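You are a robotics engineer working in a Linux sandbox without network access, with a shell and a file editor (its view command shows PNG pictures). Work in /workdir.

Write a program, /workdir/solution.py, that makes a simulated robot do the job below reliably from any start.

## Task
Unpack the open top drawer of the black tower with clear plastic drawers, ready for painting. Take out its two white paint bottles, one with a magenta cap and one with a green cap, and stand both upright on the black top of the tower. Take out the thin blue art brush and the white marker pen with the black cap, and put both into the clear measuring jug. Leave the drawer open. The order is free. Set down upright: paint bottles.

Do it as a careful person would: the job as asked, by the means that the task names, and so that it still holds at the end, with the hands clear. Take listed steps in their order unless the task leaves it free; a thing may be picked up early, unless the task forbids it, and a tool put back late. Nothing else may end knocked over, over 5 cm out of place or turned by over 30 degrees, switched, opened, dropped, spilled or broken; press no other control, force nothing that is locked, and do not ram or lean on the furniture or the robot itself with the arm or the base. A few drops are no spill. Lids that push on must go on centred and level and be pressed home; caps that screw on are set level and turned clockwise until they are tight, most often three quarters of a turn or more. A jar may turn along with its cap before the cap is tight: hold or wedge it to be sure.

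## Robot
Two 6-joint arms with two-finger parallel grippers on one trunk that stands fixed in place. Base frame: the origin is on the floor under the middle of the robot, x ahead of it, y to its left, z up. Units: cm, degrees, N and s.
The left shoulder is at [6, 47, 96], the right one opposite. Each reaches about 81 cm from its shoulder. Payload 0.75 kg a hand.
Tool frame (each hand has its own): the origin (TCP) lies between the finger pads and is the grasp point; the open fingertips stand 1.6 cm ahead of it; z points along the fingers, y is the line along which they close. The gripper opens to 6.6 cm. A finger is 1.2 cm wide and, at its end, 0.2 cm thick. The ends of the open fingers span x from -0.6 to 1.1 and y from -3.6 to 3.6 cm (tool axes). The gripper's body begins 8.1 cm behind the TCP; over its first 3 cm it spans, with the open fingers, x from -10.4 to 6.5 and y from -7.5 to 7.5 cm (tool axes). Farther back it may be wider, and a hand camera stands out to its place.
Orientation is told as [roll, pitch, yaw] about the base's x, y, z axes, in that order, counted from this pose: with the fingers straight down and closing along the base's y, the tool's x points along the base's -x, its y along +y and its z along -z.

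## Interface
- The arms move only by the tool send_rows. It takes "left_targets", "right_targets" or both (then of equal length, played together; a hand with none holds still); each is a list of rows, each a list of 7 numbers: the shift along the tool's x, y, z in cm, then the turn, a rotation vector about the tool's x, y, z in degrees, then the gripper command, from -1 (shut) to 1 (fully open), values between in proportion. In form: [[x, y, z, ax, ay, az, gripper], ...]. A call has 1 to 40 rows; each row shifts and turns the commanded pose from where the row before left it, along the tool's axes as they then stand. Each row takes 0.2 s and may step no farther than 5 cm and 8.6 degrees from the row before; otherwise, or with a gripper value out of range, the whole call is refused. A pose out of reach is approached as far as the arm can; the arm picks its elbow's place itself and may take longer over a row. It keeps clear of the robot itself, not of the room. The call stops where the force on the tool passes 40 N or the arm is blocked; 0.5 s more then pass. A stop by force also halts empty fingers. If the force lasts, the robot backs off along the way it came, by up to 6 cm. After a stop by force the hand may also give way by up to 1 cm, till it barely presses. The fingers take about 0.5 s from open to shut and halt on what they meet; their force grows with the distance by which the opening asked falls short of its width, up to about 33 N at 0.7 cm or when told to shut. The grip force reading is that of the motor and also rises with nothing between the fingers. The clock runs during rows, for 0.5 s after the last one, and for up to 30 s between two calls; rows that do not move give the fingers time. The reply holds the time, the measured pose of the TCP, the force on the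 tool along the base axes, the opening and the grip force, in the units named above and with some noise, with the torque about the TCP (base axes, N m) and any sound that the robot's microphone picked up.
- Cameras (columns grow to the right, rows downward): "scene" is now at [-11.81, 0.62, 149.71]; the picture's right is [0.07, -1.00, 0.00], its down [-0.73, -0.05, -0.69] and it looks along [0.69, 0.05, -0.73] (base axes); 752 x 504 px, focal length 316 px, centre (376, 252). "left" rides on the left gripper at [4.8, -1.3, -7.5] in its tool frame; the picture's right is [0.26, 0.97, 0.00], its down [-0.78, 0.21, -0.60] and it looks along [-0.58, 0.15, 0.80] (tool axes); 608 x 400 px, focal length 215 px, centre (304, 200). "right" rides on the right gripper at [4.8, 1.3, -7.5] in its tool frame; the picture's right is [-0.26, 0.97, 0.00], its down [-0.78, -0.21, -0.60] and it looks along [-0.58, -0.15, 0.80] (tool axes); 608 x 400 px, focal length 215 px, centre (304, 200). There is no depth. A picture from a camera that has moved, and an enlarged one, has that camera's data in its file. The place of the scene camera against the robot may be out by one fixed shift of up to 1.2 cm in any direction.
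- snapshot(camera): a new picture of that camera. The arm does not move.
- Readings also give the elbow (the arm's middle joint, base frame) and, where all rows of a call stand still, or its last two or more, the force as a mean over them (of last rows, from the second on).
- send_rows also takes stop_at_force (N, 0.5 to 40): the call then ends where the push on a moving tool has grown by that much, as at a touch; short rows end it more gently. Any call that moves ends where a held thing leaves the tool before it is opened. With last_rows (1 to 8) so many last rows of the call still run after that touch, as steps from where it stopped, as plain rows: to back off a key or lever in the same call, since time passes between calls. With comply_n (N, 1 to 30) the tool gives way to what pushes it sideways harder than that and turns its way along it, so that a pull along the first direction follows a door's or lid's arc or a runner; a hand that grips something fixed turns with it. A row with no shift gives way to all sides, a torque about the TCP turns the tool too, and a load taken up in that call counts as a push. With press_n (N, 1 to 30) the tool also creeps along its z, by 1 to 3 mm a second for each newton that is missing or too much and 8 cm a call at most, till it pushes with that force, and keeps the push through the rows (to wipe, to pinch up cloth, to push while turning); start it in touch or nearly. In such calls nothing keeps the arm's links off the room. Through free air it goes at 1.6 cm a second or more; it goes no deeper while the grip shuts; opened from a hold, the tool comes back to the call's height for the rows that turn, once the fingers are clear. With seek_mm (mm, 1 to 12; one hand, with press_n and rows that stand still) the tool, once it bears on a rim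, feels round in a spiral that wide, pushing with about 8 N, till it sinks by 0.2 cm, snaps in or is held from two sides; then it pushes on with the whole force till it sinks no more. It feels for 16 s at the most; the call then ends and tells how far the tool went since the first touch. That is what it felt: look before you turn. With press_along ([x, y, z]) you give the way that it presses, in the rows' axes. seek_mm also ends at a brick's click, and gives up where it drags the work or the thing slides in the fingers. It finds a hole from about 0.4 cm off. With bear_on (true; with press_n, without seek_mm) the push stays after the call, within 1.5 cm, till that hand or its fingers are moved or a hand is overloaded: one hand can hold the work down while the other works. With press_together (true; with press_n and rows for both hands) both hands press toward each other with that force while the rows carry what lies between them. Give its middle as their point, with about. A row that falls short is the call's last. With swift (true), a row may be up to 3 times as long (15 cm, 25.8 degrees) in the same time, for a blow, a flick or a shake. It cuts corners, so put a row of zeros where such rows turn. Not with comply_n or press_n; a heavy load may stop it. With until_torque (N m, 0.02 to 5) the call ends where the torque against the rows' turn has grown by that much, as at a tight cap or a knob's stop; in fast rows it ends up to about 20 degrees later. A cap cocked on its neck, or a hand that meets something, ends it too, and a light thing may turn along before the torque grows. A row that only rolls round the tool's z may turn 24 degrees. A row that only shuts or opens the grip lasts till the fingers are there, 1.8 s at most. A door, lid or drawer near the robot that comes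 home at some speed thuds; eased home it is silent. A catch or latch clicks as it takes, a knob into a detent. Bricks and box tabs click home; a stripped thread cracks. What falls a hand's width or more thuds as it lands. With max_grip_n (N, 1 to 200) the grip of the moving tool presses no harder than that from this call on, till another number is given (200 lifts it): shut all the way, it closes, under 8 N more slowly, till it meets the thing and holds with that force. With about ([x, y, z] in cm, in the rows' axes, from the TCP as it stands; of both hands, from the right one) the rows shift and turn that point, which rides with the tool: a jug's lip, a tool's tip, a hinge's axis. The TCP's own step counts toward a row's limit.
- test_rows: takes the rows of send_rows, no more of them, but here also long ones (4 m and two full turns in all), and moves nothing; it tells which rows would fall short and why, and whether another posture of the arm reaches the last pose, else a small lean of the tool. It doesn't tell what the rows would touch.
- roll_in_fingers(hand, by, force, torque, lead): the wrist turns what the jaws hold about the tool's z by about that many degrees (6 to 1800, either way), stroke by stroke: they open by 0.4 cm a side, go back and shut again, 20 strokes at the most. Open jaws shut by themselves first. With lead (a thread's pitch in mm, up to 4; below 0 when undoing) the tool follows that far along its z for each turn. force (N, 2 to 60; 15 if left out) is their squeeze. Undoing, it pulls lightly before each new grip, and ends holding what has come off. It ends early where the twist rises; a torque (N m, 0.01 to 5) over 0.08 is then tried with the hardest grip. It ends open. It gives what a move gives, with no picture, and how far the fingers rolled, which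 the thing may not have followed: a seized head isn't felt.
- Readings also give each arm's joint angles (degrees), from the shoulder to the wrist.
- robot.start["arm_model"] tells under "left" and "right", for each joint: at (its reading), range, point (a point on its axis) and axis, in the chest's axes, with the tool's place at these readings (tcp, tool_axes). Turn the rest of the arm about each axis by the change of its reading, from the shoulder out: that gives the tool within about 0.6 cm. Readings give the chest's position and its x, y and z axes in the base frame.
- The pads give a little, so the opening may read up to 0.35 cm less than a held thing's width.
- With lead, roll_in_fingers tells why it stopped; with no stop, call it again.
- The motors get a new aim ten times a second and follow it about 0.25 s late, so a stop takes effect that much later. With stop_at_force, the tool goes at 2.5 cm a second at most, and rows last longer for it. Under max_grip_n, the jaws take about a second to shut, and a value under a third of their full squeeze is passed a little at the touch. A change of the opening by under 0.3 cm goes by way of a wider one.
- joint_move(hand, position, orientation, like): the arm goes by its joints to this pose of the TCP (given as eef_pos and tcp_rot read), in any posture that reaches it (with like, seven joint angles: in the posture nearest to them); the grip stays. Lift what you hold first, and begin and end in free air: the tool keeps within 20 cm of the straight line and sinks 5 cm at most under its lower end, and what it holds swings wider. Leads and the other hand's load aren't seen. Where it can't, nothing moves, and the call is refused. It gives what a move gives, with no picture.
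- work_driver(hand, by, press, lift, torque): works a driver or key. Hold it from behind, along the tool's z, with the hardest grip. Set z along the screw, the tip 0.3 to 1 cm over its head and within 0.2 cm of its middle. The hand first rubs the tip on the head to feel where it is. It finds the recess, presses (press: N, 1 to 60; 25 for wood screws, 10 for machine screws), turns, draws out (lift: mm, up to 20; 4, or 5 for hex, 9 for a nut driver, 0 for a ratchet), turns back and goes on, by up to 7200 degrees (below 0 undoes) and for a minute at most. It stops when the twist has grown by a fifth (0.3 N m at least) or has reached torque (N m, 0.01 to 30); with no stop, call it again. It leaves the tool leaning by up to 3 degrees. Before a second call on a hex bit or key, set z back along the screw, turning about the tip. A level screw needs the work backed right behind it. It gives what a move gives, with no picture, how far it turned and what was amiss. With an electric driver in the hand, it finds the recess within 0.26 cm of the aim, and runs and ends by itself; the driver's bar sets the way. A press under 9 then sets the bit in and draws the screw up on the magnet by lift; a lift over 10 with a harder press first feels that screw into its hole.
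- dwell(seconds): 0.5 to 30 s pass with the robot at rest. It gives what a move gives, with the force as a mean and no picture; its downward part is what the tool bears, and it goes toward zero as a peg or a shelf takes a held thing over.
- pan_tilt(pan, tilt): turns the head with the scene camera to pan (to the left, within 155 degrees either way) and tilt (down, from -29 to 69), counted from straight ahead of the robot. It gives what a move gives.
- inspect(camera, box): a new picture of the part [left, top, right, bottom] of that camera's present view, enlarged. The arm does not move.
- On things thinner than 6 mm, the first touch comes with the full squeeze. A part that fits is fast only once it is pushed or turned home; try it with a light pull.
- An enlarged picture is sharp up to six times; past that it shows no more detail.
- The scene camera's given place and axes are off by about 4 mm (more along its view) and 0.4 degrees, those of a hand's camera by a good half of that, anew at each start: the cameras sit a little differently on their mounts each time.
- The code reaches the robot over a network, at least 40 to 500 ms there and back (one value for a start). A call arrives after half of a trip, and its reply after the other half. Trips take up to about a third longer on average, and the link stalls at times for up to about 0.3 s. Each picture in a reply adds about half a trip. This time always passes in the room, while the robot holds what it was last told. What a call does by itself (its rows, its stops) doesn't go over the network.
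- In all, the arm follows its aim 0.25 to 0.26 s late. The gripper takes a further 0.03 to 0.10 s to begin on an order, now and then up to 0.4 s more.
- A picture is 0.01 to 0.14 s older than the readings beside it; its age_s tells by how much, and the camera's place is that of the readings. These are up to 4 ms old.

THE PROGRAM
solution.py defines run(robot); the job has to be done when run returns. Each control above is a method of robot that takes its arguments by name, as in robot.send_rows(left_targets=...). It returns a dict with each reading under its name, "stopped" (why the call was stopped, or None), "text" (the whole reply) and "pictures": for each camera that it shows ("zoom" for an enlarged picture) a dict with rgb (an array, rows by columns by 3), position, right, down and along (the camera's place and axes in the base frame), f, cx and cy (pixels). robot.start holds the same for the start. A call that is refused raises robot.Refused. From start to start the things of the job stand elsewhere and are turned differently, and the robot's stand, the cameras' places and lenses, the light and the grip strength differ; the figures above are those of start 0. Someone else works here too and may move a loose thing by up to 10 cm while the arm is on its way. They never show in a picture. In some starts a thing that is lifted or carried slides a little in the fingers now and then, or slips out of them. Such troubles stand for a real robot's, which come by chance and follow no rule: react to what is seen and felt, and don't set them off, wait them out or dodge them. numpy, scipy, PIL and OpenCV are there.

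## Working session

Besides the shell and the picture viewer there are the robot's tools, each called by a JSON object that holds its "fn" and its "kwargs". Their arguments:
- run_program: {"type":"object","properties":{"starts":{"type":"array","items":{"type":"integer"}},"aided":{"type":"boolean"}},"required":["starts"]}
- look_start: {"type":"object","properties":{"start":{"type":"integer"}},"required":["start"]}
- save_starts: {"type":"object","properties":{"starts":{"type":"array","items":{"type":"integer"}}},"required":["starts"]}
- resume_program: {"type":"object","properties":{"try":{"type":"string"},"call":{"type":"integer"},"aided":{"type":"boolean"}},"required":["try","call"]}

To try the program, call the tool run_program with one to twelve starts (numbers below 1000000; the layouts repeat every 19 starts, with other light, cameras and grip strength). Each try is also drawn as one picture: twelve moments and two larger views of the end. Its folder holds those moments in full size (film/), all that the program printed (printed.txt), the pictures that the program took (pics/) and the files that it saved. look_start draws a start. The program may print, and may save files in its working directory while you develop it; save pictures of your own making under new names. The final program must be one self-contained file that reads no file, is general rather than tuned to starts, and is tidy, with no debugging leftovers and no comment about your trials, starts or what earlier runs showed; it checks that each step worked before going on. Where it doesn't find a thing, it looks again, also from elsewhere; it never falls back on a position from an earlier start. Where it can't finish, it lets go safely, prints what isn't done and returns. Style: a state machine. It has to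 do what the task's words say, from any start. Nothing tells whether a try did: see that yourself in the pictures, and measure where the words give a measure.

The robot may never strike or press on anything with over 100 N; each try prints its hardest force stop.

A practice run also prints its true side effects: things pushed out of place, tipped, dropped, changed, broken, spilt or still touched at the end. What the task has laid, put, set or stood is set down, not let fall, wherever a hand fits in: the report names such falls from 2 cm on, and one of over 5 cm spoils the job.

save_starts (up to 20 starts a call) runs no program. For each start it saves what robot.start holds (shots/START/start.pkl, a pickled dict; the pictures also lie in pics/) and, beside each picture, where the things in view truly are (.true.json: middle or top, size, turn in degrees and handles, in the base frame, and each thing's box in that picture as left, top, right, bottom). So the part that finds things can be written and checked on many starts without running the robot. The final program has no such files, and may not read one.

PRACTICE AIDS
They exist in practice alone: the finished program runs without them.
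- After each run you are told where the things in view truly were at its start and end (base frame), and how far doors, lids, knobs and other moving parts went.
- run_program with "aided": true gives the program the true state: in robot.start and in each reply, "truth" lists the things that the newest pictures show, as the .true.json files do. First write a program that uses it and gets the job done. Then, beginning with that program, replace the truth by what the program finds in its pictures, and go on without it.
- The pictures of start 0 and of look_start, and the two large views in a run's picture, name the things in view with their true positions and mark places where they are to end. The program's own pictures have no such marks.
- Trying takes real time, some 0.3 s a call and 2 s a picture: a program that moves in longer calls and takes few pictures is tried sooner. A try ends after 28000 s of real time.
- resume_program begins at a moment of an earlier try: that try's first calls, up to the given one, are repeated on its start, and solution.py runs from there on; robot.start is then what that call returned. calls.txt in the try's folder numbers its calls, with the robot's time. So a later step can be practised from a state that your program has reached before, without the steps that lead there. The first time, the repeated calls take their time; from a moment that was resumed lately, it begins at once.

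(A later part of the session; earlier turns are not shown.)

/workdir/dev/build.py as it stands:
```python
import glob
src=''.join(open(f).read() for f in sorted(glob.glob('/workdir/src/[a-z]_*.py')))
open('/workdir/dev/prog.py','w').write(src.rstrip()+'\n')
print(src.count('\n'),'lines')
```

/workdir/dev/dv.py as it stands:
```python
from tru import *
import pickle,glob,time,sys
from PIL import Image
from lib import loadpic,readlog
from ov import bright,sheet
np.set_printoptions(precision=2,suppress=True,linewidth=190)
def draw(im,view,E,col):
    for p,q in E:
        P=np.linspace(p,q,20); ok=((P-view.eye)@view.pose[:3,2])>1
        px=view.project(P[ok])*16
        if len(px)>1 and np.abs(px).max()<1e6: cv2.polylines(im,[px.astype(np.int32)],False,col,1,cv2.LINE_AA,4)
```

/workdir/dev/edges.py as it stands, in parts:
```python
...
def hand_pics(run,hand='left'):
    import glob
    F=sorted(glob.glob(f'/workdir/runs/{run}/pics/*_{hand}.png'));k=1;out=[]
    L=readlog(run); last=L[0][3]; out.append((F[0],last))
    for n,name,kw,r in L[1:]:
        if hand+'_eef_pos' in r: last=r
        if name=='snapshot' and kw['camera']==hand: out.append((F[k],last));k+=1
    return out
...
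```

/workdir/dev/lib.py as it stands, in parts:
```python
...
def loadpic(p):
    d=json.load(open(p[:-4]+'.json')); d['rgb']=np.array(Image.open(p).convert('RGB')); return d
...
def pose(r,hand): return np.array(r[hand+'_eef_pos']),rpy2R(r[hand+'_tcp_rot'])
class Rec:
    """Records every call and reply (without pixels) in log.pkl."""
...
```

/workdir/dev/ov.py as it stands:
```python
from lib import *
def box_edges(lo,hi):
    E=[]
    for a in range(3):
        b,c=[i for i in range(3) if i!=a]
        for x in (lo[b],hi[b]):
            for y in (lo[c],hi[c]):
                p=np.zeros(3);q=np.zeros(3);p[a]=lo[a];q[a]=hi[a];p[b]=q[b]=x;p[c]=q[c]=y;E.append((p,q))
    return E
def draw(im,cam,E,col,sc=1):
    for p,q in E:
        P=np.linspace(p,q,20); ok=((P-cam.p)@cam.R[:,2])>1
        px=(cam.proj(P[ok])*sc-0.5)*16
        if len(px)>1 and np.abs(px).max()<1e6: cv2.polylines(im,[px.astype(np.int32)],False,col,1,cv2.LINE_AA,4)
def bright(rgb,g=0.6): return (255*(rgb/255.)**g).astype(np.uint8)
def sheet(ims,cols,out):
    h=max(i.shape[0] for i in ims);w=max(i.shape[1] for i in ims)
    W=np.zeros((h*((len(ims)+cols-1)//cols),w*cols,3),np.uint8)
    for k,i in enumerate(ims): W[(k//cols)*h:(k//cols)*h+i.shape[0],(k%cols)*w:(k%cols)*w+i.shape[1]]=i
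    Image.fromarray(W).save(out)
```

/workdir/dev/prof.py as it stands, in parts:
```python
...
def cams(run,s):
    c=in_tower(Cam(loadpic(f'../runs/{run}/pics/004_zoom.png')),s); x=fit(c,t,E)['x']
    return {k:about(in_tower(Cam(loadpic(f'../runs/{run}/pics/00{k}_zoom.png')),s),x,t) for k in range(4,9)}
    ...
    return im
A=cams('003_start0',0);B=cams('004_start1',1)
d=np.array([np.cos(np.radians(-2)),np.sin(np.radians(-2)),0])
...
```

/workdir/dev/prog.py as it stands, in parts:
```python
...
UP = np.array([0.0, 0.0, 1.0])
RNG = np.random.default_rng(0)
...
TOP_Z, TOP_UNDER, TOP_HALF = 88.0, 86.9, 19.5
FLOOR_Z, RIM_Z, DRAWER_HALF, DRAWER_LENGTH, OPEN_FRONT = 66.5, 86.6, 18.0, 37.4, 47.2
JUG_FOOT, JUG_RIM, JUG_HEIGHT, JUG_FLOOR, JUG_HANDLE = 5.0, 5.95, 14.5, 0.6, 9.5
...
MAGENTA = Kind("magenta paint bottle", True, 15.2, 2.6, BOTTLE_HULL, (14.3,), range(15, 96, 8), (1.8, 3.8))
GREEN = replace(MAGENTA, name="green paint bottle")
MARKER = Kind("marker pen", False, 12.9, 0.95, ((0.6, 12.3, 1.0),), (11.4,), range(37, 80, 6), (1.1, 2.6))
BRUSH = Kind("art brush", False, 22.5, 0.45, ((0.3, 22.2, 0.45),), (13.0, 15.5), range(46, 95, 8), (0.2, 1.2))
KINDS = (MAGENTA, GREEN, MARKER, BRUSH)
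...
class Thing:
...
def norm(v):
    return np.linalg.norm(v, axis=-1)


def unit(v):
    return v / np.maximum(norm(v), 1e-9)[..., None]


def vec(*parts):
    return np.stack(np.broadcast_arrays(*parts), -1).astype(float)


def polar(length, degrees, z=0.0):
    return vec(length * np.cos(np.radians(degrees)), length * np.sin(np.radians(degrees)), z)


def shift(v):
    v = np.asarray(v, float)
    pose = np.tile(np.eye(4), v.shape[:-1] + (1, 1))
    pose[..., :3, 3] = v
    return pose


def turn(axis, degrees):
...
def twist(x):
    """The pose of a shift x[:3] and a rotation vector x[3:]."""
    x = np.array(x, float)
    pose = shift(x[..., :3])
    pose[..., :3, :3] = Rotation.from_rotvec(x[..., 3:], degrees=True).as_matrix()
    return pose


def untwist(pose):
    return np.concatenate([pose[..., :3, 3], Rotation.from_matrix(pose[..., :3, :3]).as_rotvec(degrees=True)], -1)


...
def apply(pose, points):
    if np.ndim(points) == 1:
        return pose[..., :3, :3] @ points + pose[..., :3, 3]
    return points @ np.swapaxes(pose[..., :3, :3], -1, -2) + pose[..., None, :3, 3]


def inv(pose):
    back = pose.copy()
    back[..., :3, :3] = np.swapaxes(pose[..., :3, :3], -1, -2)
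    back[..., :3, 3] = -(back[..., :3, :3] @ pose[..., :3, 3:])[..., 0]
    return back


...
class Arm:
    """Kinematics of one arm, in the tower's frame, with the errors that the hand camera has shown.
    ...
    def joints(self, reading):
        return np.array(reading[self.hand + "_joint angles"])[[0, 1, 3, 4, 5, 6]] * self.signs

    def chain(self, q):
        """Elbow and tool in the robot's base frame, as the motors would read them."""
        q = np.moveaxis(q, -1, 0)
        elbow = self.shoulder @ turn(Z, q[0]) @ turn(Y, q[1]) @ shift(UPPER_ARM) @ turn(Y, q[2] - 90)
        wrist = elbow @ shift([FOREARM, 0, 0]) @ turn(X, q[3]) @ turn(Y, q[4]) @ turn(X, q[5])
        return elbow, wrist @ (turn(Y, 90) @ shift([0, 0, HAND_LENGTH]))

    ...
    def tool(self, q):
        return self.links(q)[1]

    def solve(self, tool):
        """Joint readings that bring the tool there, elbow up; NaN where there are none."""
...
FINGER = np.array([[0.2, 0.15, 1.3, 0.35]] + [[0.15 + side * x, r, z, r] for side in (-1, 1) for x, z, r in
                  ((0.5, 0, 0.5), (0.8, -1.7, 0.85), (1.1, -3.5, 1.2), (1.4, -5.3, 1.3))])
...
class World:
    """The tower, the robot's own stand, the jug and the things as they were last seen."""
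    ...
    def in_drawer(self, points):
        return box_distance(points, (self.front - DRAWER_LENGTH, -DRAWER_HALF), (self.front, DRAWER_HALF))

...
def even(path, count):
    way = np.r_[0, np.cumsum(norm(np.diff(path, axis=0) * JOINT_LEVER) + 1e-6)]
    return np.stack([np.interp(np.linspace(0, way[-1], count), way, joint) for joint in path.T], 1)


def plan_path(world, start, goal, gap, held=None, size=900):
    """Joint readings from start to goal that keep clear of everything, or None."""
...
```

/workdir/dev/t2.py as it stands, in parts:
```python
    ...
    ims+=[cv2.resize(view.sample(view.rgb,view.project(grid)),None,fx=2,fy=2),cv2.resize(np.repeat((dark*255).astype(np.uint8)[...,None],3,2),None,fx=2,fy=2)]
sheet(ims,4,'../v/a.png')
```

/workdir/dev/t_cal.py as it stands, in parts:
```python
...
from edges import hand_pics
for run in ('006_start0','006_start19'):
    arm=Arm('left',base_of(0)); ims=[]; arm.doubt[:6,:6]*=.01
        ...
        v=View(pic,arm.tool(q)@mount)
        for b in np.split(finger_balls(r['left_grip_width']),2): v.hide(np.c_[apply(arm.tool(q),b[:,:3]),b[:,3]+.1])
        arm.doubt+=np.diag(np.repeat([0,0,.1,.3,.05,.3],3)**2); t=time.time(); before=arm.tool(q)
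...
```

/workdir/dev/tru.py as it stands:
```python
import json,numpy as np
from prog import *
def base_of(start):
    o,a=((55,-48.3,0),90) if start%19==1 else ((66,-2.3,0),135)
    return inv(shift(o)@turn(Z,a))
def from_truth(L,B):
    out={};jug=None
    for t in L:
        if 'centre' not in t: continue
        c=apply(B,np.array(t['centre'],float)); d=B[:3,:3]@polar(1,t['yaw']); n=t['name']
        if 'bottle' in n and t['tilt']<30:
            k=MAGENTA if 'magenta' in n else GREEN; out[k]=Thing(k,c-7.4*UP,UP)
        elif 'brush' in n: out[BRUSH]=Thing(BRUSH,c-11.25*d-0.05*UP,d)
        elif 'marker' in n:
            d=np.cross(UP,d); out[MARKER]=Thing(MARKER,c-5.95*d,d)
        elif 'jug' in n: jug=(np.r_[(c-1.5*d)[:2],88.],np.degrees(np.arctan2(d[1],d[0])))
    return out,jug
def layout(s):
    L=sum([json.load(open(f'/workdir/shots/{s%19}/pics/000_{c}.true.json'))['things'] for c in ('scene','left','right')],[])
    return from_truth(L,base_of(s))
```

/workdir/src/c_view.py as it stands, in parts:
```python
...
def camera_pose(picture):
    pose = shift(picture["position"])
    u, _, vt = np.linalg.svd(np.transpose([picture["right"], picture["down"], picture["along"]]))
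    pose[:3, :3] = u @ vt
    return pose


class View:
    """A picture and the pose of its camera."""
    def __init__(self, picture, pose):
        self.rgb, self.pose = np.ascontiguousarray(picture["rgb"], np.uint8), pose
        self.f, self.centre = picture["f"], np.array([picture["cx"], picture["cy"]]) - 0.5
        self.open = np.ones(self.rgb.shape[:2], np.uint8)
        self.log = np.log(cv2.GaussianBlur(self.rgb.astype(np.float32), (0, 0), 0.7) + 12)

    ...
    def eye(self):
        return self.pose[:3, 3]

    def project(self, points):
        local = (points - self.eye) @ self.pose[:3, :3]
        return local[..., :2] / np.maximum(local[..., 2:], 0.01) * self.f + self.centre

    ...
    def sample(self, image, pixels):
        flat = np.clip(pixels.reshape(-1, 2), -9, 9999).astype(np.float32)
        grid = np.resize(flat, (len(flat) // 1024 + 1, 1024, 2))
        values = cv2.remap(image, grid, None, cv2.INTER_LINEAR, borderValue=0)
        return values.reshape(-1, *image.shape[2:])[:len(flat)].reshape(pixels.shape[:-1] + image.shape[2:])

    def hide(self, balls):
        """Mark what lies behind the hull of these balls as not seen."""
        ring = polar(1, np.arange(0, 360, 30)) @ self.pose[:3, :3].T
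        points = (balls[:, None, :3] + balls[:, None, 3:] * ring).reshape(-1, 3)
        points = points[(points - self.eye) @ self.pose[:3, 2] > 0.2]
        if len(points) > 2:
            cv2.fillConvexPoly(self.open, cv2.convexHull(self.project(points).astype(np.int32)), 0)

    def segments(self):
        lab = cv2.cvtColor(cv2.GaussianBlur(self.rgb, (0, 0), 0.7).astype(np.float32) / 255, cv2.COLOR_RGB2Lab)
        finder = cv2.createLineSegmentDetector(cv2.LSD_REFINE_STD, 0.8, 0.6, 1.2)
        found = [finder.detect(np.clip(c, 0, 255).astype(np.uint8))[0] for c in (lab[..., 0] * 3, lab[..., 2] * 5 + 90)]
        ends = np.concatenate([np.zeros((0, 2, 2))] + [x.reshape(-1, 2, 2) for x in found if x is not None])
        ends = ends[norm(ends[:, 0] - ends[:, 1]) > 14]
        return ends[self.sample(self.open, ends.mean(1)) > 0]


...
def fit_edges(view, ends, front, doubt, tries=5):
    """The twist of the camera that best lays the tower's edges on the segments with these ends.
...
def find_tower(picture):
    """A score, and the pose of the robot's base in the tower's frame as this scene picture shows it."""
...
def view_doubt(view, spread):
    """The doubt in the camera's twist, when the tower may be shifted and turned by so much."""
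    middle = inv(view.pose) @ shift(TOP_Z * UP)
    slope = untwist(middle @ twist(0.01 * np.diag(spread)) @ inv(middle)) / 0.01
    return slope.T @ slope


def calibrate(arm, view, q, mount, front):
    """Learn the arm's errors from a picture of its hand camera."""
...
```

```bash
cd /workdir/src
cat > d_find.py <<'EOF'
# ---------------------------------------------------------------- the things in the pictures

def ramp(x, full):
    return np.clip(x / full, 0, 1)


def light(c):
    return c.mean(-1)


def magenta(c):
    return np.maximum(np.minimum(c[..., 0] - c[..., 1], 1.5 * (c[..., 2] - c[..., 1])), 0)


def green(c):
    return np.maximum(c[..., 1] - c[..., 0] - 1.5 * np.maximum(c[..., 2] - c[..., 1], 0) - 0.1, 0)


def blue(c):
    return c[..., 2] - 0.6 * c[..., 0] - 0.4 * c[..., 1]


def grey(c):
    return 1 - ramp(np.abs(c[..., 0] - c[..., 2]) + np.abs(c[..., 0] - c[..., 1]) - 0.25, 0.3)


# How well the colours (log RGB) just inside and just outside an outline fit a part of a thing.
def differs(inside, outside):
    return ramp(norm(inside - outside) - 0.03, 0.3)


def is_lighter(inside, outside):
    step = light(inside) - light(outside)
    return np.maximum(ramp(step, 0.3), 0.6 * ramp(-step, 0.15)) * grey(inside)


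def is_white(inside, outside):
    return differs(inside, outside) * grey(inside) * (1 - ramp(light(outside) - light(inside) - 0.2, 0.4))


def is_black(inside, outside):
    return ramp(light(outside) - light(inside) - 0.03, 0.45) * grey(inside)


def is_blue(inside, outside):
    step = 0.7 * (light(outside) - light(inside)) + blue(inside) - blue(outside)
    return ramp(step, 0.55) * ramp(blue(inside) - 0.02, 0.15)


def is_not_blue(inside, outside):
    return differs(inside, outside) * (1 - ramp(blue(inside) - 0.1, 0.2))


def is_tinted(tint):
    return lambda inside, outside: ramp(tint(inside) - tint(outside), 0.6) ** 0.7


# Pairs of points (inside, outside), each as (along the axis, sideways, over the end's edge).
def sides(places, radii, inward, outward):
    return [[(s, k * max(r - inward, 0), 0), (s, k * (r + outward), 0)]
            for s, r in np.broadcast(places, radii) for k in (-1, 1)]


def end(s, way, radius, step, angles=(0,)):
    return [[(s + k * way * step, *polar(way * (radius + k * step), 90 + a)[:2]) for k in (-1, 1)] for a in angles]


def bottle_outline(tint):
    return ((is_tinted(tint), 0.5, sides((13.7, 14.3, 14.9), 1.55, 0.3, 0.3) + end(15.2, 1, 1.5, 0.25, (-50, 0, 50))),
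            (is_white, 0.3, sides((6, 7.4, 8.8, 10.2), 2.6, 0.3, 0.3)),
            (differs, 0.2, sides((1, 2.6, 4.2), 2.6, 0.3, 0.3) + end(0.1, -1, 2.5, 0.3, (-45, 0, 45))))


BRUSH_PLACES = np.arange(1, 16, 1.45)
OUTLINES = {
    MAGENTA: bottle_outline(magenta),
    GREEN: bottle_outline(green),
    MARKER: ((is_black, 0.5, sides((9.7, 10.6, 11.5, 12.3), 0.98, 0.3, 0.35) + 2 * end(12.9, 1, 0.9, 0.3)),
             (is_white, 0.35, sides((0.6, 1.8, 3, 6.9, 8), 0.9, 0.28, 0.28) + 2 * end(0, -1, 0.85, 0.3)),
             (is_black, 0.15, [[(s, 0, 0), (t, 0, 0)] for s, t in ((10, 7.6), (11, 1), (11.8, 2.6))])),
    BRUSH: ((is_blue, 0.7, sides(BRUSH_PLACES, np.interp(BRUSH_PLACES, (0, 11), (0.17, 0.42)), 0.3, 0.3)
             + [[(15.6, 0, 0), (17.2, 0, 0)], [(0.8, 0, 0), (-0.8, 0, 0)]]),
            (is_not_blue, 0.3, sides((17.2, 18.4, 19.9, 20.9), 0.3, 0.3, 0.3))),
}
JUG_PLACES = np.arange(1, 14, 1.5)
JUG_OUTLINE = ((is_lighter, 0.5, sides(JUG_PLACES, np.interp(JUG_PLACES, (0, JUG_HEIGHT), (JUG_FOOT, JUG_RIM)), 0.22, 0.25)),
               (is_lighter, 0.4, end(0, -1, JUG_FOOT, 0.2, range(-75, 76, 15))),
               (differs, 0.1, end(JUG_HEIGHT, 1, JUG_RIM, 0.2, range(-75, 76, 15))))
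HANDLE_OUTLINE = ((is_lighter, 1.0, sides(np.arange(3.6, 12.5, 0.8), 0.8, 0.25, 0.3)),)


def likeness(outline, view, foot, axis, hidden=0.25):
    """From 0 to 1, how well the view shows a thing with this outline at each of these places."""
    pairs = np.concatenate([part[2] for part in outline])
    ray = unit(foot + pairs[:, 0, 0].mean() * axis - view.eye)
    side = unit(np.cross(axis, ray))
    over = np.cross(side, axis) * -np.sign((ray * axis).sum(-1, keepdims=True))
    axes = np.stack(np.broadcast_arrays(axis, side, over), 1).astype(np.float32)
    pixels = view.project(foot[:, None].astype(np.float32) + pairs.reshape(-1, 3).astype(np.float32) @ axes)
    colours = view.sample(view.log, pixels).reshape(len(foot), -1, 2, 3)
    seen = view.sample(view.open, pixels).reshape(len(foot), -1, 2).all(-1) & (colours[..., 0] > 2.48).all(-1)
    score, first = 1.0, 0
    for look, weight, part in outline:
        some, first = slice(first, first + len(part)), first + len(part)
        fit = np.where(seen[:, some], look(colours[:, some, 0], colours[:, some, 1]), hidden)
        score = score * (fit.mean(1) + 0.01) ** weight
    return score


def search(outline, views, place_of, seeds, steps):
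    """The best (score, foot, axis) near the seeds, which place_of turns into feet and axes."""
    def score_of(p):
        return np.mean([likeness(outline, view, *place_of(p)) for view in views], 0)

    if not len(seeds):
        return 0.0, None, None
    points, scores = seeds, np.concatenate([score_of(p) for p in np.array_split(seeds, len(seeds) // 4000 + 1)])
    for k in range(7):
        best = np.argsort(-scores)[:max(40 >> k, 5)]
        trials = points[RNG.choice(best, 400)] + RNG.normal(size=(400, len(steps))) * steps * 0.72 ** k
        points, scores = np.vstack([points[best], trials]), np.r_[scores[best], score_of(trials)]
    foot, axis = place_of(points[scores >= scores.max() - 0.01].mean(0)[None])
    return scores.max(), foot[0], np.broadcast_to(axis, (1, 3))[0]


def find_upright(outline, views, ground, allowed):
    grid = vec(*np.mgrid[-20:50:0.4, -20:20:0.4]).reshape(-1, 2)
    return search(outline, views, lambda p: (vec(*p.T, ground), UP), grid[allowed(grid)], np.array([0.3, 0.3]))


def find_lying(kind, views, ground, allowed):
    """Seeds are laid along each straight edge in the pictures."""
    height, seeds = ground + kind.rest, []
    for view in views:
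        rays = view.rays(view.segments()) @ view.pose[:3, :3].T
        rays = rays[((height - view.eye[2]) * rays[..., 2] > 0).all(1)]
        ends = view.eye[:2] + rays[..., :2] * (height - view.eye[2]) / rays[..., 2:]
        for a, b in ends[allowed(ends.mean(1))]:
            yaw, side, s = (x.ravel() for x in np.meshgrid(
                np.degrees(np.arctan2(*(b - a)[::-1])) + [0, 180], [-1, 0, 1], np.arange(-0.4, 0.41, 0.08)))
            middle = np.r_[(a + b) / 2, 0] + polar(s * kind.length, yaw) + polar(side * kind.rest, yaw + 90)
            seeds.append(vec(middle[:, 0], middle[:, 1], yaw))
    seeds = np.concatenate(seeds + [np.zeros((0, 3))])

    def place_of(p):
        return vec(p[:, 0], p[:, 1], height) - polar(kind.length / 2, p[:, 2]), polar(1, p[:, 2])

    return search(OUTLINES[kind], views, place_of, seeds[allowed(seeds[:, :2])], np.array([0.35, 0.35, 2.5]))


def find_jug(views):
    """Score, foot, and the ways in which the handle may point."""
    score, foot, _ = find_upright(JUG_OUTLINE, views, TOP_Z, lambda p: np.abs(p).max(-1) < TOP_HALF - 3)
    ways = np.arange(0, 360, 2)
    fit = np.mean([likeness(HANDLE_OUTLINE, view, foot + polar(JUG_HANDLE, ways), UP) for view in views], 0)
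    return score, foot, fit


EOF
python3 - <<'EOF'
s=open('c_view.py').read()
s=s.replace('''    def segments(self):
        lab =''','''    def segments(self):
        """End points of the straight edges in the picture."""
        if self.ends is None:
            self.ends = self.find_segments()
        return self.ends[self.sample(self.open, self.ends.mean(1)) > 0]

    def find_segments(self):
        lab =''').replace('''        ends = ends[norm(ends[:, 0] - ends[:, 1]) > 14]
        return ends[self.sample(self.open, ends.mean(1)) > 0]
''','''        return ends[norm(ends[:, 0] - ends[:, 1]) > 14]
''').replace("        self.open = np.ones(self.rgb.shape[:2], np.uint8)\n","        self.open, self.ends = np.ones(self.rgb.shape[:2], np.uint8), None\n")
s=s.replace('''        local = (points - self.eye) @ self.pose[:3, :3]
        return local[..., :2] / np.maximum(local[..., 2:], 0.01) * self.f + self.centre''','''        pose = self.pose.astype(points.dtype)
        local = (points - pose[:3, 3]) @ pose[:3, :3]
        return local[..., :2] / np.maximum(local[..., 2:], 0.01) * self.f + self.centre.astype(points.dtype)''')
s=s.replace('''    def segments(self):
        """End''','''    def hide_fingers(self, tool, gap):
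        for side in (-1, 1):
            balls = np.vstack([FINGER, [2.1, 1.7, -5.9, 1.2], [1.2, 2.4, -7.4, 1.3]])
            self.hide(np.c_[apply(tool, (balls[:, :3] + [0, gap / 2, 0]) * [1, side, 1]), balls[:, 3]])

    def segments(self):
        """End''')
open('c_view.py','w').write(s)
EOF
cd ../dev; python3 build.py
cat >> dv.py <<'EOF'
def draw_thing(im,view,outline,foot,axis,col):
    pairs = np.concatenate([part[2] for part in outline]); ray = unit(foot + pairs[:, 0, 0].mean() * axis - view.eye)
    side = unit(np.cross(axis, ray)); over = np.cross(side, axis) * -np.sign(ray@axis)
    for p in view.project(foot+pairs[:,1]@np.array([axis,side,over])):
        if np.abs(p).max()<9999: cv2.circle(im,tuple(np.round(p).astype(int)),1,col,-1)
EOF
cat > t_det.py <<'EOF'
from dv import *
from edges import hand_pics
def test(v,s):
    T,(jug,h)=layout(s); w=World(None,47.2); im=bright(v.rgb,.8); im[v.open==0]//=2; out=''; t=time.time()
    for k in KINDS:
        ok=lambda p:w.in_drawer(p)<0
        sc,f,a=find_upright(OUTLINES[k],[v],FLOOR_Z,ok) if k.bottle else find_lying(k,[v],FLOOR_Z,ok)
        if f is None: continue
        e=Thing(k,f,a).middle()-T[k].middle(); out+='%s %.2f (%5.2f %5.2f) '%(k.name[:3],sc,*e[:2])
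        if k.bottle: out+='[%.2f] '%find_lying(k,[v],FLOOR_Z,ok)[0]
        else: out+='%4.0f '%np.degrees(np.arccos(a@T[k].axis))
        if sc>.3: draw_thing(im,v,OUTLINES[k],f,a,(255,255,0))
    sc,f,fit=find_jug([v]); out+='jug %.2f (%5.2f %5.2f) h %d/%d %.2f'%(sc,*(f-jug)[:2],fit.argmax()*2,h%360,fit.max())
    if sc>.3: draw_thing(im,v,JUG_OUTLINE,f,UP,(255,0,0))
    print(out,round(time.time()-t,1)); return im
ims=[]
for run,s in (('003_start0',0),('004_start1',1)):
    _,B=find_tower(loadpic(f'../runs/{run}/pics/003_scene.png'))
    p=loadpic(f'../runs/{run}/pics/004_zoom.png'); v=View(p,B@camera_pose(p))
    sc,x,_=fit_edges(v,v.segments(),47.2,view_doubt(v,[.7,.7,.5,.4,.4,.4])); v.pose=v.pose@twist(x); print(sc,x)
    ims.append(test(v,s)[:400,:608])
for run in ('006_start0','006_start19'):
    arm=Arm('left',base_of(0))
    for n,(f,r) in enumerate(hand_pics(run)):
        pic=loadpic(f); q=arm.joints(r); cam=camera_pose(pic); mount=inv(arm.chain(q)[1])@cam
        v=View(pic,arm.tool(q)@mount); v.hide_fingers(arm.tool(q),r['left_grip_width'])
        arm.doubt+=np.diag(np.repeat([0,0,.1,.3,.05,.3],3)**2)
        calibrate(arm,v,q,mount,47.2); im=test(v,0)
        if n in (0,1,3,4,10): ims.append(im)
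sheet(ims,3,'../v/a.png')
EOF
OMP_NUM_THREADS=1 python3 t_det.py
```

```text
822 lines
43.39354751349598 [ 0.14 -0.13 -0.39 -0.03 -0.07  0.03]
mag 0.66 ( 0.01 -0.06) [0.58] gre 0.97 (-0.24 -0.08) [0.95] mar 0.80 ( 0.02 -0.18)    2 art 1.01 ( 0.32 -0.12)  144 jug 0.97 (-0.19  0.05) h 190/192 0.72 1.2
40.751361655966015 [ 0.32 -0.11 -0.37 -0.06 -0.17 -0.05]
mag 0.92 ( 0.02  0.26) [0.82] gre 0.96 (-0.11 -0.20) [0.98] mar 0.82 ( 0.01  0.29)    2 art 0.98 (-0.66  0.02)    1 jug 0.95 (-0.11 -0.24) h 280/279 0.74 1.0
mag 0.75 ( 0.09 -0.04) [0.65] gre 0.75 ( 0.09  0.10) [0.39] mar 0.96 ( 0.08 -0.11)    3 art 0.66 (-1.32 -0.04)    0 jug 0.58 ( 0.19 -0.43) h 264/192 0.57 0.6
mag 0.97 (-0.02  0.14) [0.42] gre 0.97 (-0.02 -0.10) [0.52] mar 0.97 ( 0.21 -0.28)    1 art 0.87 (-0.17 -0.09)    1 jug 0.32 (-25.55 -9.37) h 162/192 0.42 0.7
mag 1.01 (-0.05  0.28) [0.67] gre 0.95 (-0.06 -0.12) [0.61] mar 0.53 (-3.93 -21.85)   38 art 0.95 (-0.21 -0.11)   71 jug 0.31 ( 3.61 16.67) h 118/192 0.26 0.7
mag 0.26 ( 8.44 -24.09) [0.37] gre 0.26 (-5.86  6.13) [0.37] mar 0.38 (-27.11 -17.51)    2 art 0.37 (-19.01  3.01)   89 jug 0.78 ( 0.40  0.10) h 246/192 0.59 0.5
mag 0.39 (11.45 -23.57) [0.50] gre 0.39 (-2.15  4.28) [0.44] mar 0.95 ( 0.21  0.27)    1 art 0.67 (-0.90  0.15)    1 jug 0.60 ( 0.10 -0.25) h 352/192 0.43 0.7
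mag 0.61 (-0.07  0.21) [0.61] gre 0.41 (-11.12  3.78) [0.48] mar 0.88 ( 0.26  0.29)    2 art 1.01 ( 0.45  0.03)  140 jug 0.40 ( 0.10  0.29) h 18/192 0.35 0.7
mag 1.00 ( 0.05  0.28) [0.71] gre 0.93 ( 0.17 -0.22) [0.62] mar 0.56 (-4.93 -21.02)   51 art 0.95 ( 0.48 -0.10)    1 jug 0.30 ( 4.14 16.15) h 8/192 0.30 0.7
mag 0.43 (13.80 -28.51) [0.45] gre 0.48 (-0.26  0.38) [0.45] mar 0.47 (-11.36 -13.54)   93 art 0.96 ( 0.51 -0.09)   47 jug 0.53 (-0.81 -0.16) h 42/192 0.51 0.7
mag 0.37 ( 0.90 -7.38) [0.39] gre 0.37 (-12.67 20.48) [0.39] mar 0.92 ( 0.14 -0.10)    1 art 0.94 (-0.35  0.05)  104 jug 0.46 ( 0.42 -0.05) h 6/192 0.39 0.7
mag 1.00 ( 0.09  0.29) [0.68] gre 0.91 ( 0.14 -0.24) [0.62] mar 0.53 (-2.91 -22.30)   25 art 0.96 ( 0.38 -0.09)    1 jug 0.30 ( 4.19 15.96) h 10/192 0.30 0.8
mag 0.97 ( 0.37  0.05) [0.68] gre 0.82 ( 0.19  0.05) [0.67] mar 0.49 (-3.39 -23.12)   20 art 0.90 ( 0.38 -0.08)    1 jug 0.33 (-20.72 -6.82) h 168/192 0.34 1.3
mag 0.48 ( 1.76 -0.27) [0.51] gre 0.93 (-0.21 -0.07) [0.75] mar 0.95 (-0.21  0.24)    0 art 0.84 (-0.63  0.03)  135 jug 0.27 (-28.05  7.49) h 0/192 0.26 0.7
mag 0.79 ( 0.04 -0.01) [0.69] gre 0.81 (-0.07  0.14) [0.61] mar 0.95 ( 0.01  0.21)    1 art 0.80 (-0.70 -0.07)   90 jug 0.85 (-0.11 -0.11) h 12/192 0.48 0.6
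mag 0.98 (-0.10 -0.05) [0.71] gre 0.95 (-0.06  0.00) [0.55] mar 0.99 ( 0.15 -0.17)    1 art 0.94 ( 0.31 -0.04)    0 jug 0.33 (-29.70  1.75) h 224/192 0.37 0.8
mag 1.01 ( 0.04  0.36) [0.73] gre 0.89 ( 0.23  0.31) [0.61] mar 0.60 (-4.15 -22.39)   34 art 0.96 (-0.85 -0.06)    1 jug 0.38 ( 4.27 19.43) h 8/192 0.44 0.7
mag 0.26 ( 6.52 -12.65) [0.37] gre 0.26 (-6.80  7.54) [0.37] mar 0.37 (-26.96 -21.68)    3 art 0.37 (-19.54 -0.22)   87 jug 0.79 ( 0.36  0.07) h 248/192 0.63 0.5
mag 0.42 ( 0.75 -1.03) [0.49] gre 0.42 (-12.82 26.83) [0.44] mar 0.98 ( 0.21 -0.00)    1 art 0.64 (-0.54  0.08)    0 jug 0.62 ( 0.19 -0.04) h 350/192 0.43 0.7
mag 0.64 ( 0.15  0.20) [0.62] gre 0.42 (-8.74  3.90) [0.48] mar 0.89 ( 0.28 -0.08)    2 art 0.90 ( 0.73 -0.15)   60 jug 0.31 (-1.24  8.45) h 132/192 0.27 0.7
mag 1.00 (-0.07  0.40) [0.68] gre 0.93 ( 0.13 -0.15) [0.43] mar 0.54 (-3.30 -23.09)   20 art 1.00 ( 0.31 -0.03)    1 jug 0.32 ( 4.01 19.09) h 2/192 0.40 0.9
mag 0.45 (13.69 -28.58) [0.47] gre 0.53 ( 0.13 -0.25) [0.51] mar 0.50 (-11.41 -13.45)   93 art 1.00 ( 0.53 -0.05)    1 jug 0.48 ( 0.31  0.21) h 42/192 0.52 1.0
mag 0.39 ( 1.30 -7.61) [0.40] gre 0.39 (-12.28 20.24) [0.40] mar 0.92 ( 0.12 -0.09)    0 art 0.95 (-0.45  0.09)   80 jug 0.44 ( 0.12 -0.35) h 14/192 0.41 1.0
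mag 1.00 (-0.19  0.17) [0.70] gre 0.93 ( 0.18 -0.04) [0.67] mar 0.56 (-5.81 -18.37)   85 art 1.00 ( 0.20 -0.04)    1 jug 0.31 ( 4.31 18.66) h 4/192 0.42 1.0
mag 0.78 (-0.00  0.43) [0.72] gre 0.75 (-0.08  0.12) [0.71] mar 0.48 (-18.32  1.84)  178 art 0.94 ( 0.76 -0.12)    1 jug 0.35 (-22.01  3.84) h 344/192 0.38 0.9
mag 0.54 ( 1.20 -0.31) [0.55] gre 0.93 (-0.27 -0.21) [0.70] mar 0.97 (-0.19 -0.07)    0 art 0.94 ( 0.32 -0.09)    1 jug 0.27 (-27.64 -0.70) h 0/192 0.26 0.6
```

View /workdir/v/a.png

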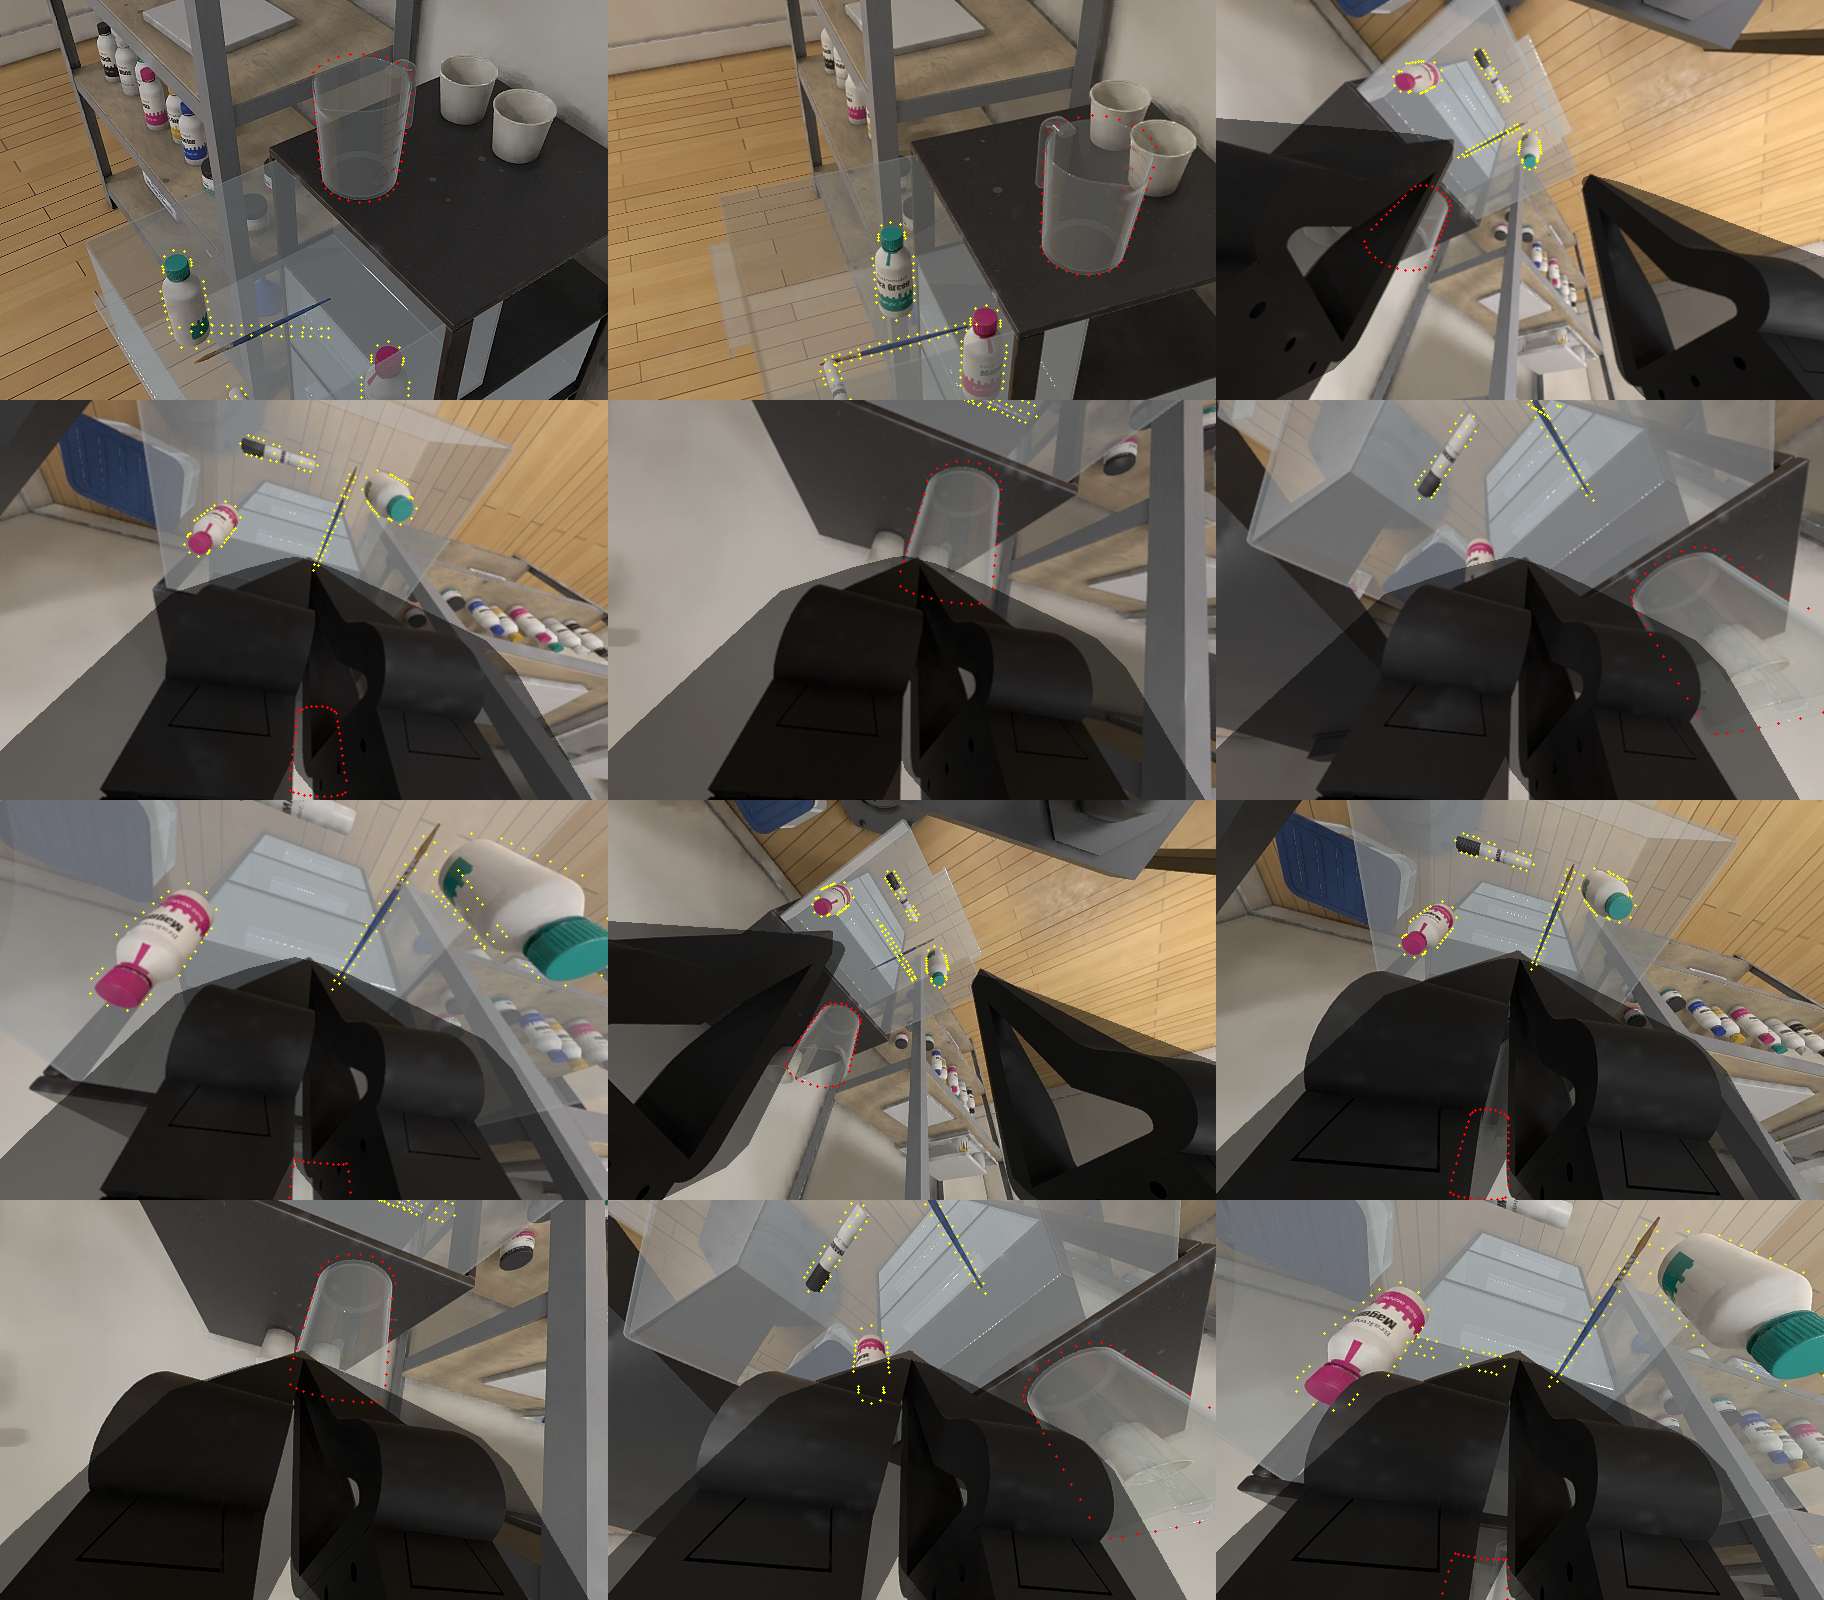

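```bash
cd /workdir/src; python3 - <<'EOF'
s=open('d_find.py').read()
s=s.replace('''    foot, axis = place_of(points[scores >= scores.max() - 0.01].mean(0)[None])
''','''    near = (scores >= scores.max() - 0.015) & (np.abs(points - points[scores.argmax()]) < 3 * steps).all(1)
    foot, axis = place_of(points[near].mean(0)[None])
''')
open('d_find.py','w').write(s)
EOF
cd ../dev; python3 build.py
cat > /workdir/solution.py <<'EOF'
import sys
sys.path.insert(0,'/workdir/dev')
from lib import Rec
from tru import *
np.set_printoptions(precision=2,suppress=True,linewidth=190)
def tool_of(r,h):
    T=shift(r[h+'_eef_pos']); T[:3,:3]=Rotation.from_euler('xyz',r[h+'_tcp_rot'],degrees=True).as_matrix()@np.diag([-1.,1,-1]); return T
def run(robot):
    robot=Rec(robot); h='left'; arm=Arm(h,base_of(0)); w=World(arm,47.2); w.things,(w.jug,hh)=layout(0); w.handles=[hh]
    st=dict(r=robot.start,aim=tool_of(robot.start,h)); B=inv(arm.base)
    def send(poses,g=0,still=2,**k):
        rows=[]; a=st['aim']
        for p in poses: rows.append([*untwist(inv(a)@p).tolist(),g]); a=p
        rows+=[[0,0,0,0,0,0,g]]*still
        r=robot.send_rows(left_targets=rows,**k); st['r']=r; st['aim']=a
        qa=arm.solve(arm.base@a); q=arm.joints(r)
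        print(r['stopped'],'t',r['time_s'],'tcp',(arm.base@tool_of(r,h))[:3,3],'aim',(arm.base@a)[:3,3],'dq',q-qa,'F',r['left_force'],r['left_grip_width'])
        return r
    def go(q,g=0):
        q0=arm.solve(arm.base@st['aim']); 
        if not np.isfinite(q0).all(): q0=arm.joints(st['r'])
        p=plan_path(w,q0,q,3.3); P=even(p,int(np.abs(np.diff(p,axis=0)).max(1).sum()/3)+3)
        for part in np.array_split(P[1:],len(P)//36+1): send(arm.chain(part)[1],g)
    T=shift([33,2,85])@turn(Z,180)@turn(Y,160)
    q=arm.solve(T); print(q); go(q)
    for j in range(6):
        for sg in (1,-1,-1,1):
            q=q+np.eye(6)[j]*sg*(3 if j<3 else 6); print(j,sg,end=' '); send(arm.chain(np.linspace(q-np.eye(6)[j]*sg*(3 if j<3 else 6),q,4)[1:])[1])
    def line(d,n): return [shift(B[:3,:3]@np.array(d)*k/n)@st['aim'] for k in range(1,n+1)]
    send(line([0,0,-13],10))
    r=send(line([0,0,-7],20),still=0,stop_at_force=4); print(r['text'])
    st['aim']=tool_of(r,h)
    send([]); send(line([0,0,3],3)); send(line([0,0,-2],3))
    r=send([],still=10,press_n=3); print(r['text'])
    st['aim']=tool_of(r,h)
    send([]); r=send([],g=-1,still=1); send([],g=0,still=1); send(line([0,0,3],3)); send(line([0,0,-2],3))
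    for k in range(10): send(line([0,0,-.3],1))
    send(line([0,0,10],5))
EOF
```

```text
823 lines
```

{"fn": "run_program", "kwargs": {"starts": [0]}}

```text
start 0: the program ran to its end; ended at 83 s after 47 calls; force stops 0; side effects: none; picture: runs/007_start0/film.png
truly, at the start (base frame, cm): magenta paint bottle middle [37.8, 4.4, 73.9], turned -125.0 degrees; plastic drawer tower top top [66.0, -2.3, 88.0], turned -135.0 degrees; sea green paint bottle middle [47.9, 33.7, 73.9], turned 80.0 degrees; art brush middle [50.1, 23.3, 67.0], turned 133.0 degrees; measuring jug middle [63.2, 10.8, 95.2], turned -33.0 degrees; marker pen middle [34.7, 20.5, 67.5], turned 135.0 degrees; lid middle [47.9, 33.7, 80.8], turned 80.0 degrees
truly, at the end (base frame, cm): magenta paint bottle middle [38.5, 3.7, 73.9], turned -125.0 degrees; plastic drawer tower top top [66.0, -2.3, 88.0], turned -135.0 degrees; sea green paint bottle middle [48.7, 32.9, 73.9], turned 80.0 degrees; art brush middle [50.9, 22.5, 67.0], turned 133.0 degrees; measuring jug middle [63.2, 10.8, 95.2], turned -33.0 degrees; marker pen middle [35.4, 19.8, 67.5], turned 135.0 degrees; tower's top drawer middle [46.3, 17.3, 72.9], slid to 27.0 (shut 0.0, open 30.4); marker cap middle [31.9, 16.1, 67.5], turned 135.0 degrees; lid middle [48.7, 32.9, 80.8], turned 80.0 degrees; lid middle [38.5, 3.7, 80.8], turned -125.0 degrees; tower's second drawer middle [65.4, -1.8, 51.2], slid to 0.0 (shut 0.0, open 30.4); spare paper cup middle [71.4, -9.2, 91.6], turned -85.0 degrees
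truly, parts that move: tower's top drawer slides from 0 (shut) to 304 (open) mm: 280 at the start, 267.9 to 280 on the way, 270 at the end; tower's second drawer slides from 0 (shut) to 304 (open) mm: 0 at the start, 0 to 0 on the way, 0 at the end
5, 0.35, -0.1]
left_grip_width: 3.27
left_grasp_force: 0.0
left_joint angles: [36.6, 42.7, 0.0, 110.1, 22.4, 8.3, -30.1]
left_elbow: [25.87, 32.45, 114.17]
right_eef_pos: [30.05, -46.98, 115.82]
right_tcp_rot: [0.2, 0.5, -0.1]
right_force: [0.4, -0.5, 0.4]
right_mean force: [-0.31, -0.04, -0.09]
right_ft_torque: [-0.01, 0.0, 0.02]
right_grip_width: 6.58
right_grasp_force: 0.2
right_joint angles: [-0.1, -19.2, 0.0, 90.7, 0.2, 109.0, 0.1]
right_elbow: [1.53, -47.06, 126.5]
left joints allow a turn about the tool's z of: [150.0, -210.0]
chest position: [-0.01, 0.01, 96.0]
chest axes: [[1.0, 0.0, 0.0], [0.0, 1.0, 0.0], [0.0, 0.0, 1.0]]
head pan, tilt: [4.0, 46.6]
None t 62.2 tcp [32.51  2.06 68.53] aim [32.53  2.06 68.53] dq [nan nan nan nan nan nan] F [-6.1, 2.9, 8.6] 3.27
None t 63.3 tcp [32.48  1.97 68.52] aim [32.53  2.06 68.53] dq [nan nan nan nan nan nan] F [-4.7, 5.1, 6.3] 0.0
None t 65.3 tcp [32.54  1.95 68.5 ] aim [32.53  2.06 68.53] dq [nan nan nan nan nan nan] F [1.1, -1.2, 0.0] 3.28
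None t 67.0 tcp [32.97  2.03 70.07] aim [32.53  2.06 71.53] dq [nan nan nan nan nan nan] F [8.8, -4.7, -12.7] 3.28
None t 68.6 tcp [32.55  2.02 69.53] aim [32.53  2.06 69.53] dq [nan nan nan nan nan nan] F [-7.2, 5.7, 7.5] 3.28
None t 69.9 tcp [32.43  2.02 69.3 ] aim [32.53  2.06 69.23] dq [nan nan nan nan nan nan] F [-3.8, 2.6, 7.0] 3.28
None t 71.2 tcp [32.51  2.04 68.94] aim [32.53  2.06 68.93] dq [nan nan nan nan nan nan] F [-5.2, 4.6, 8.0] 3.28
None t 72.4 tcp [32.56  2.06 68.58] aim [32.53  2.06 68.63] dq [nan nan nan nan nan nan] F [-7.1, 4.8, 9.5] 3.28
None t 73.7 tcp [32.59  2.06 68.23] aim [32.53  2.06 68.33] dq [nan nan nan nan nan nan] F [-7.5, 4.1, 8.4] 3.28
None t 74.9 tcp [32.45  2.03 68.07] aim [32.53  2.06 68.03] dq [nan nan nan nan nan nan] F [-6.7, 5.3, 9.9] 3.28
None t 76.2 tcp [32.23  2.04 68.06] aim [32.53  2.06 67.73] dq [nan nan nan nan nan nan] F [-10.2, 6.8, 16.9] 3.3
None t 77.4 tcp [32.1   2.02 68.05] aim [32.53  2.06 67.43] dq [nan nan nan nan nan nan] F [-10.7, 6.1, 20.0] 3.29
None t 78.7 tcp [31.93  2.06 68.07] aim [32.53  2.06 67.13] dq [nan nan nan nan nan nan] F [-10.6, 7.5, 22.2] 3.29
None t 80.0 tcp [31.69  2.06 68.06] aim [32.53  2.06 66.83] dq [nan nan nan nan nan nan] F [-10.8, 6.4, 24.9] 3.29
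None t 81.2 tcp [31.4   2.06 68.05] aim [32.53  2.06 66.53] dq [nan nan nan nan nan nan] F [-12.7, 7.7, 26.7] 3.29
None t 83.3 tcp [32.87  2.16 74.91] aim [32.53  2.06 76.53] dq [-0.19  2.26  0.02  0.28 -1.46 -0.09] F [9.3, -6.9, -10.3] 3.32
```

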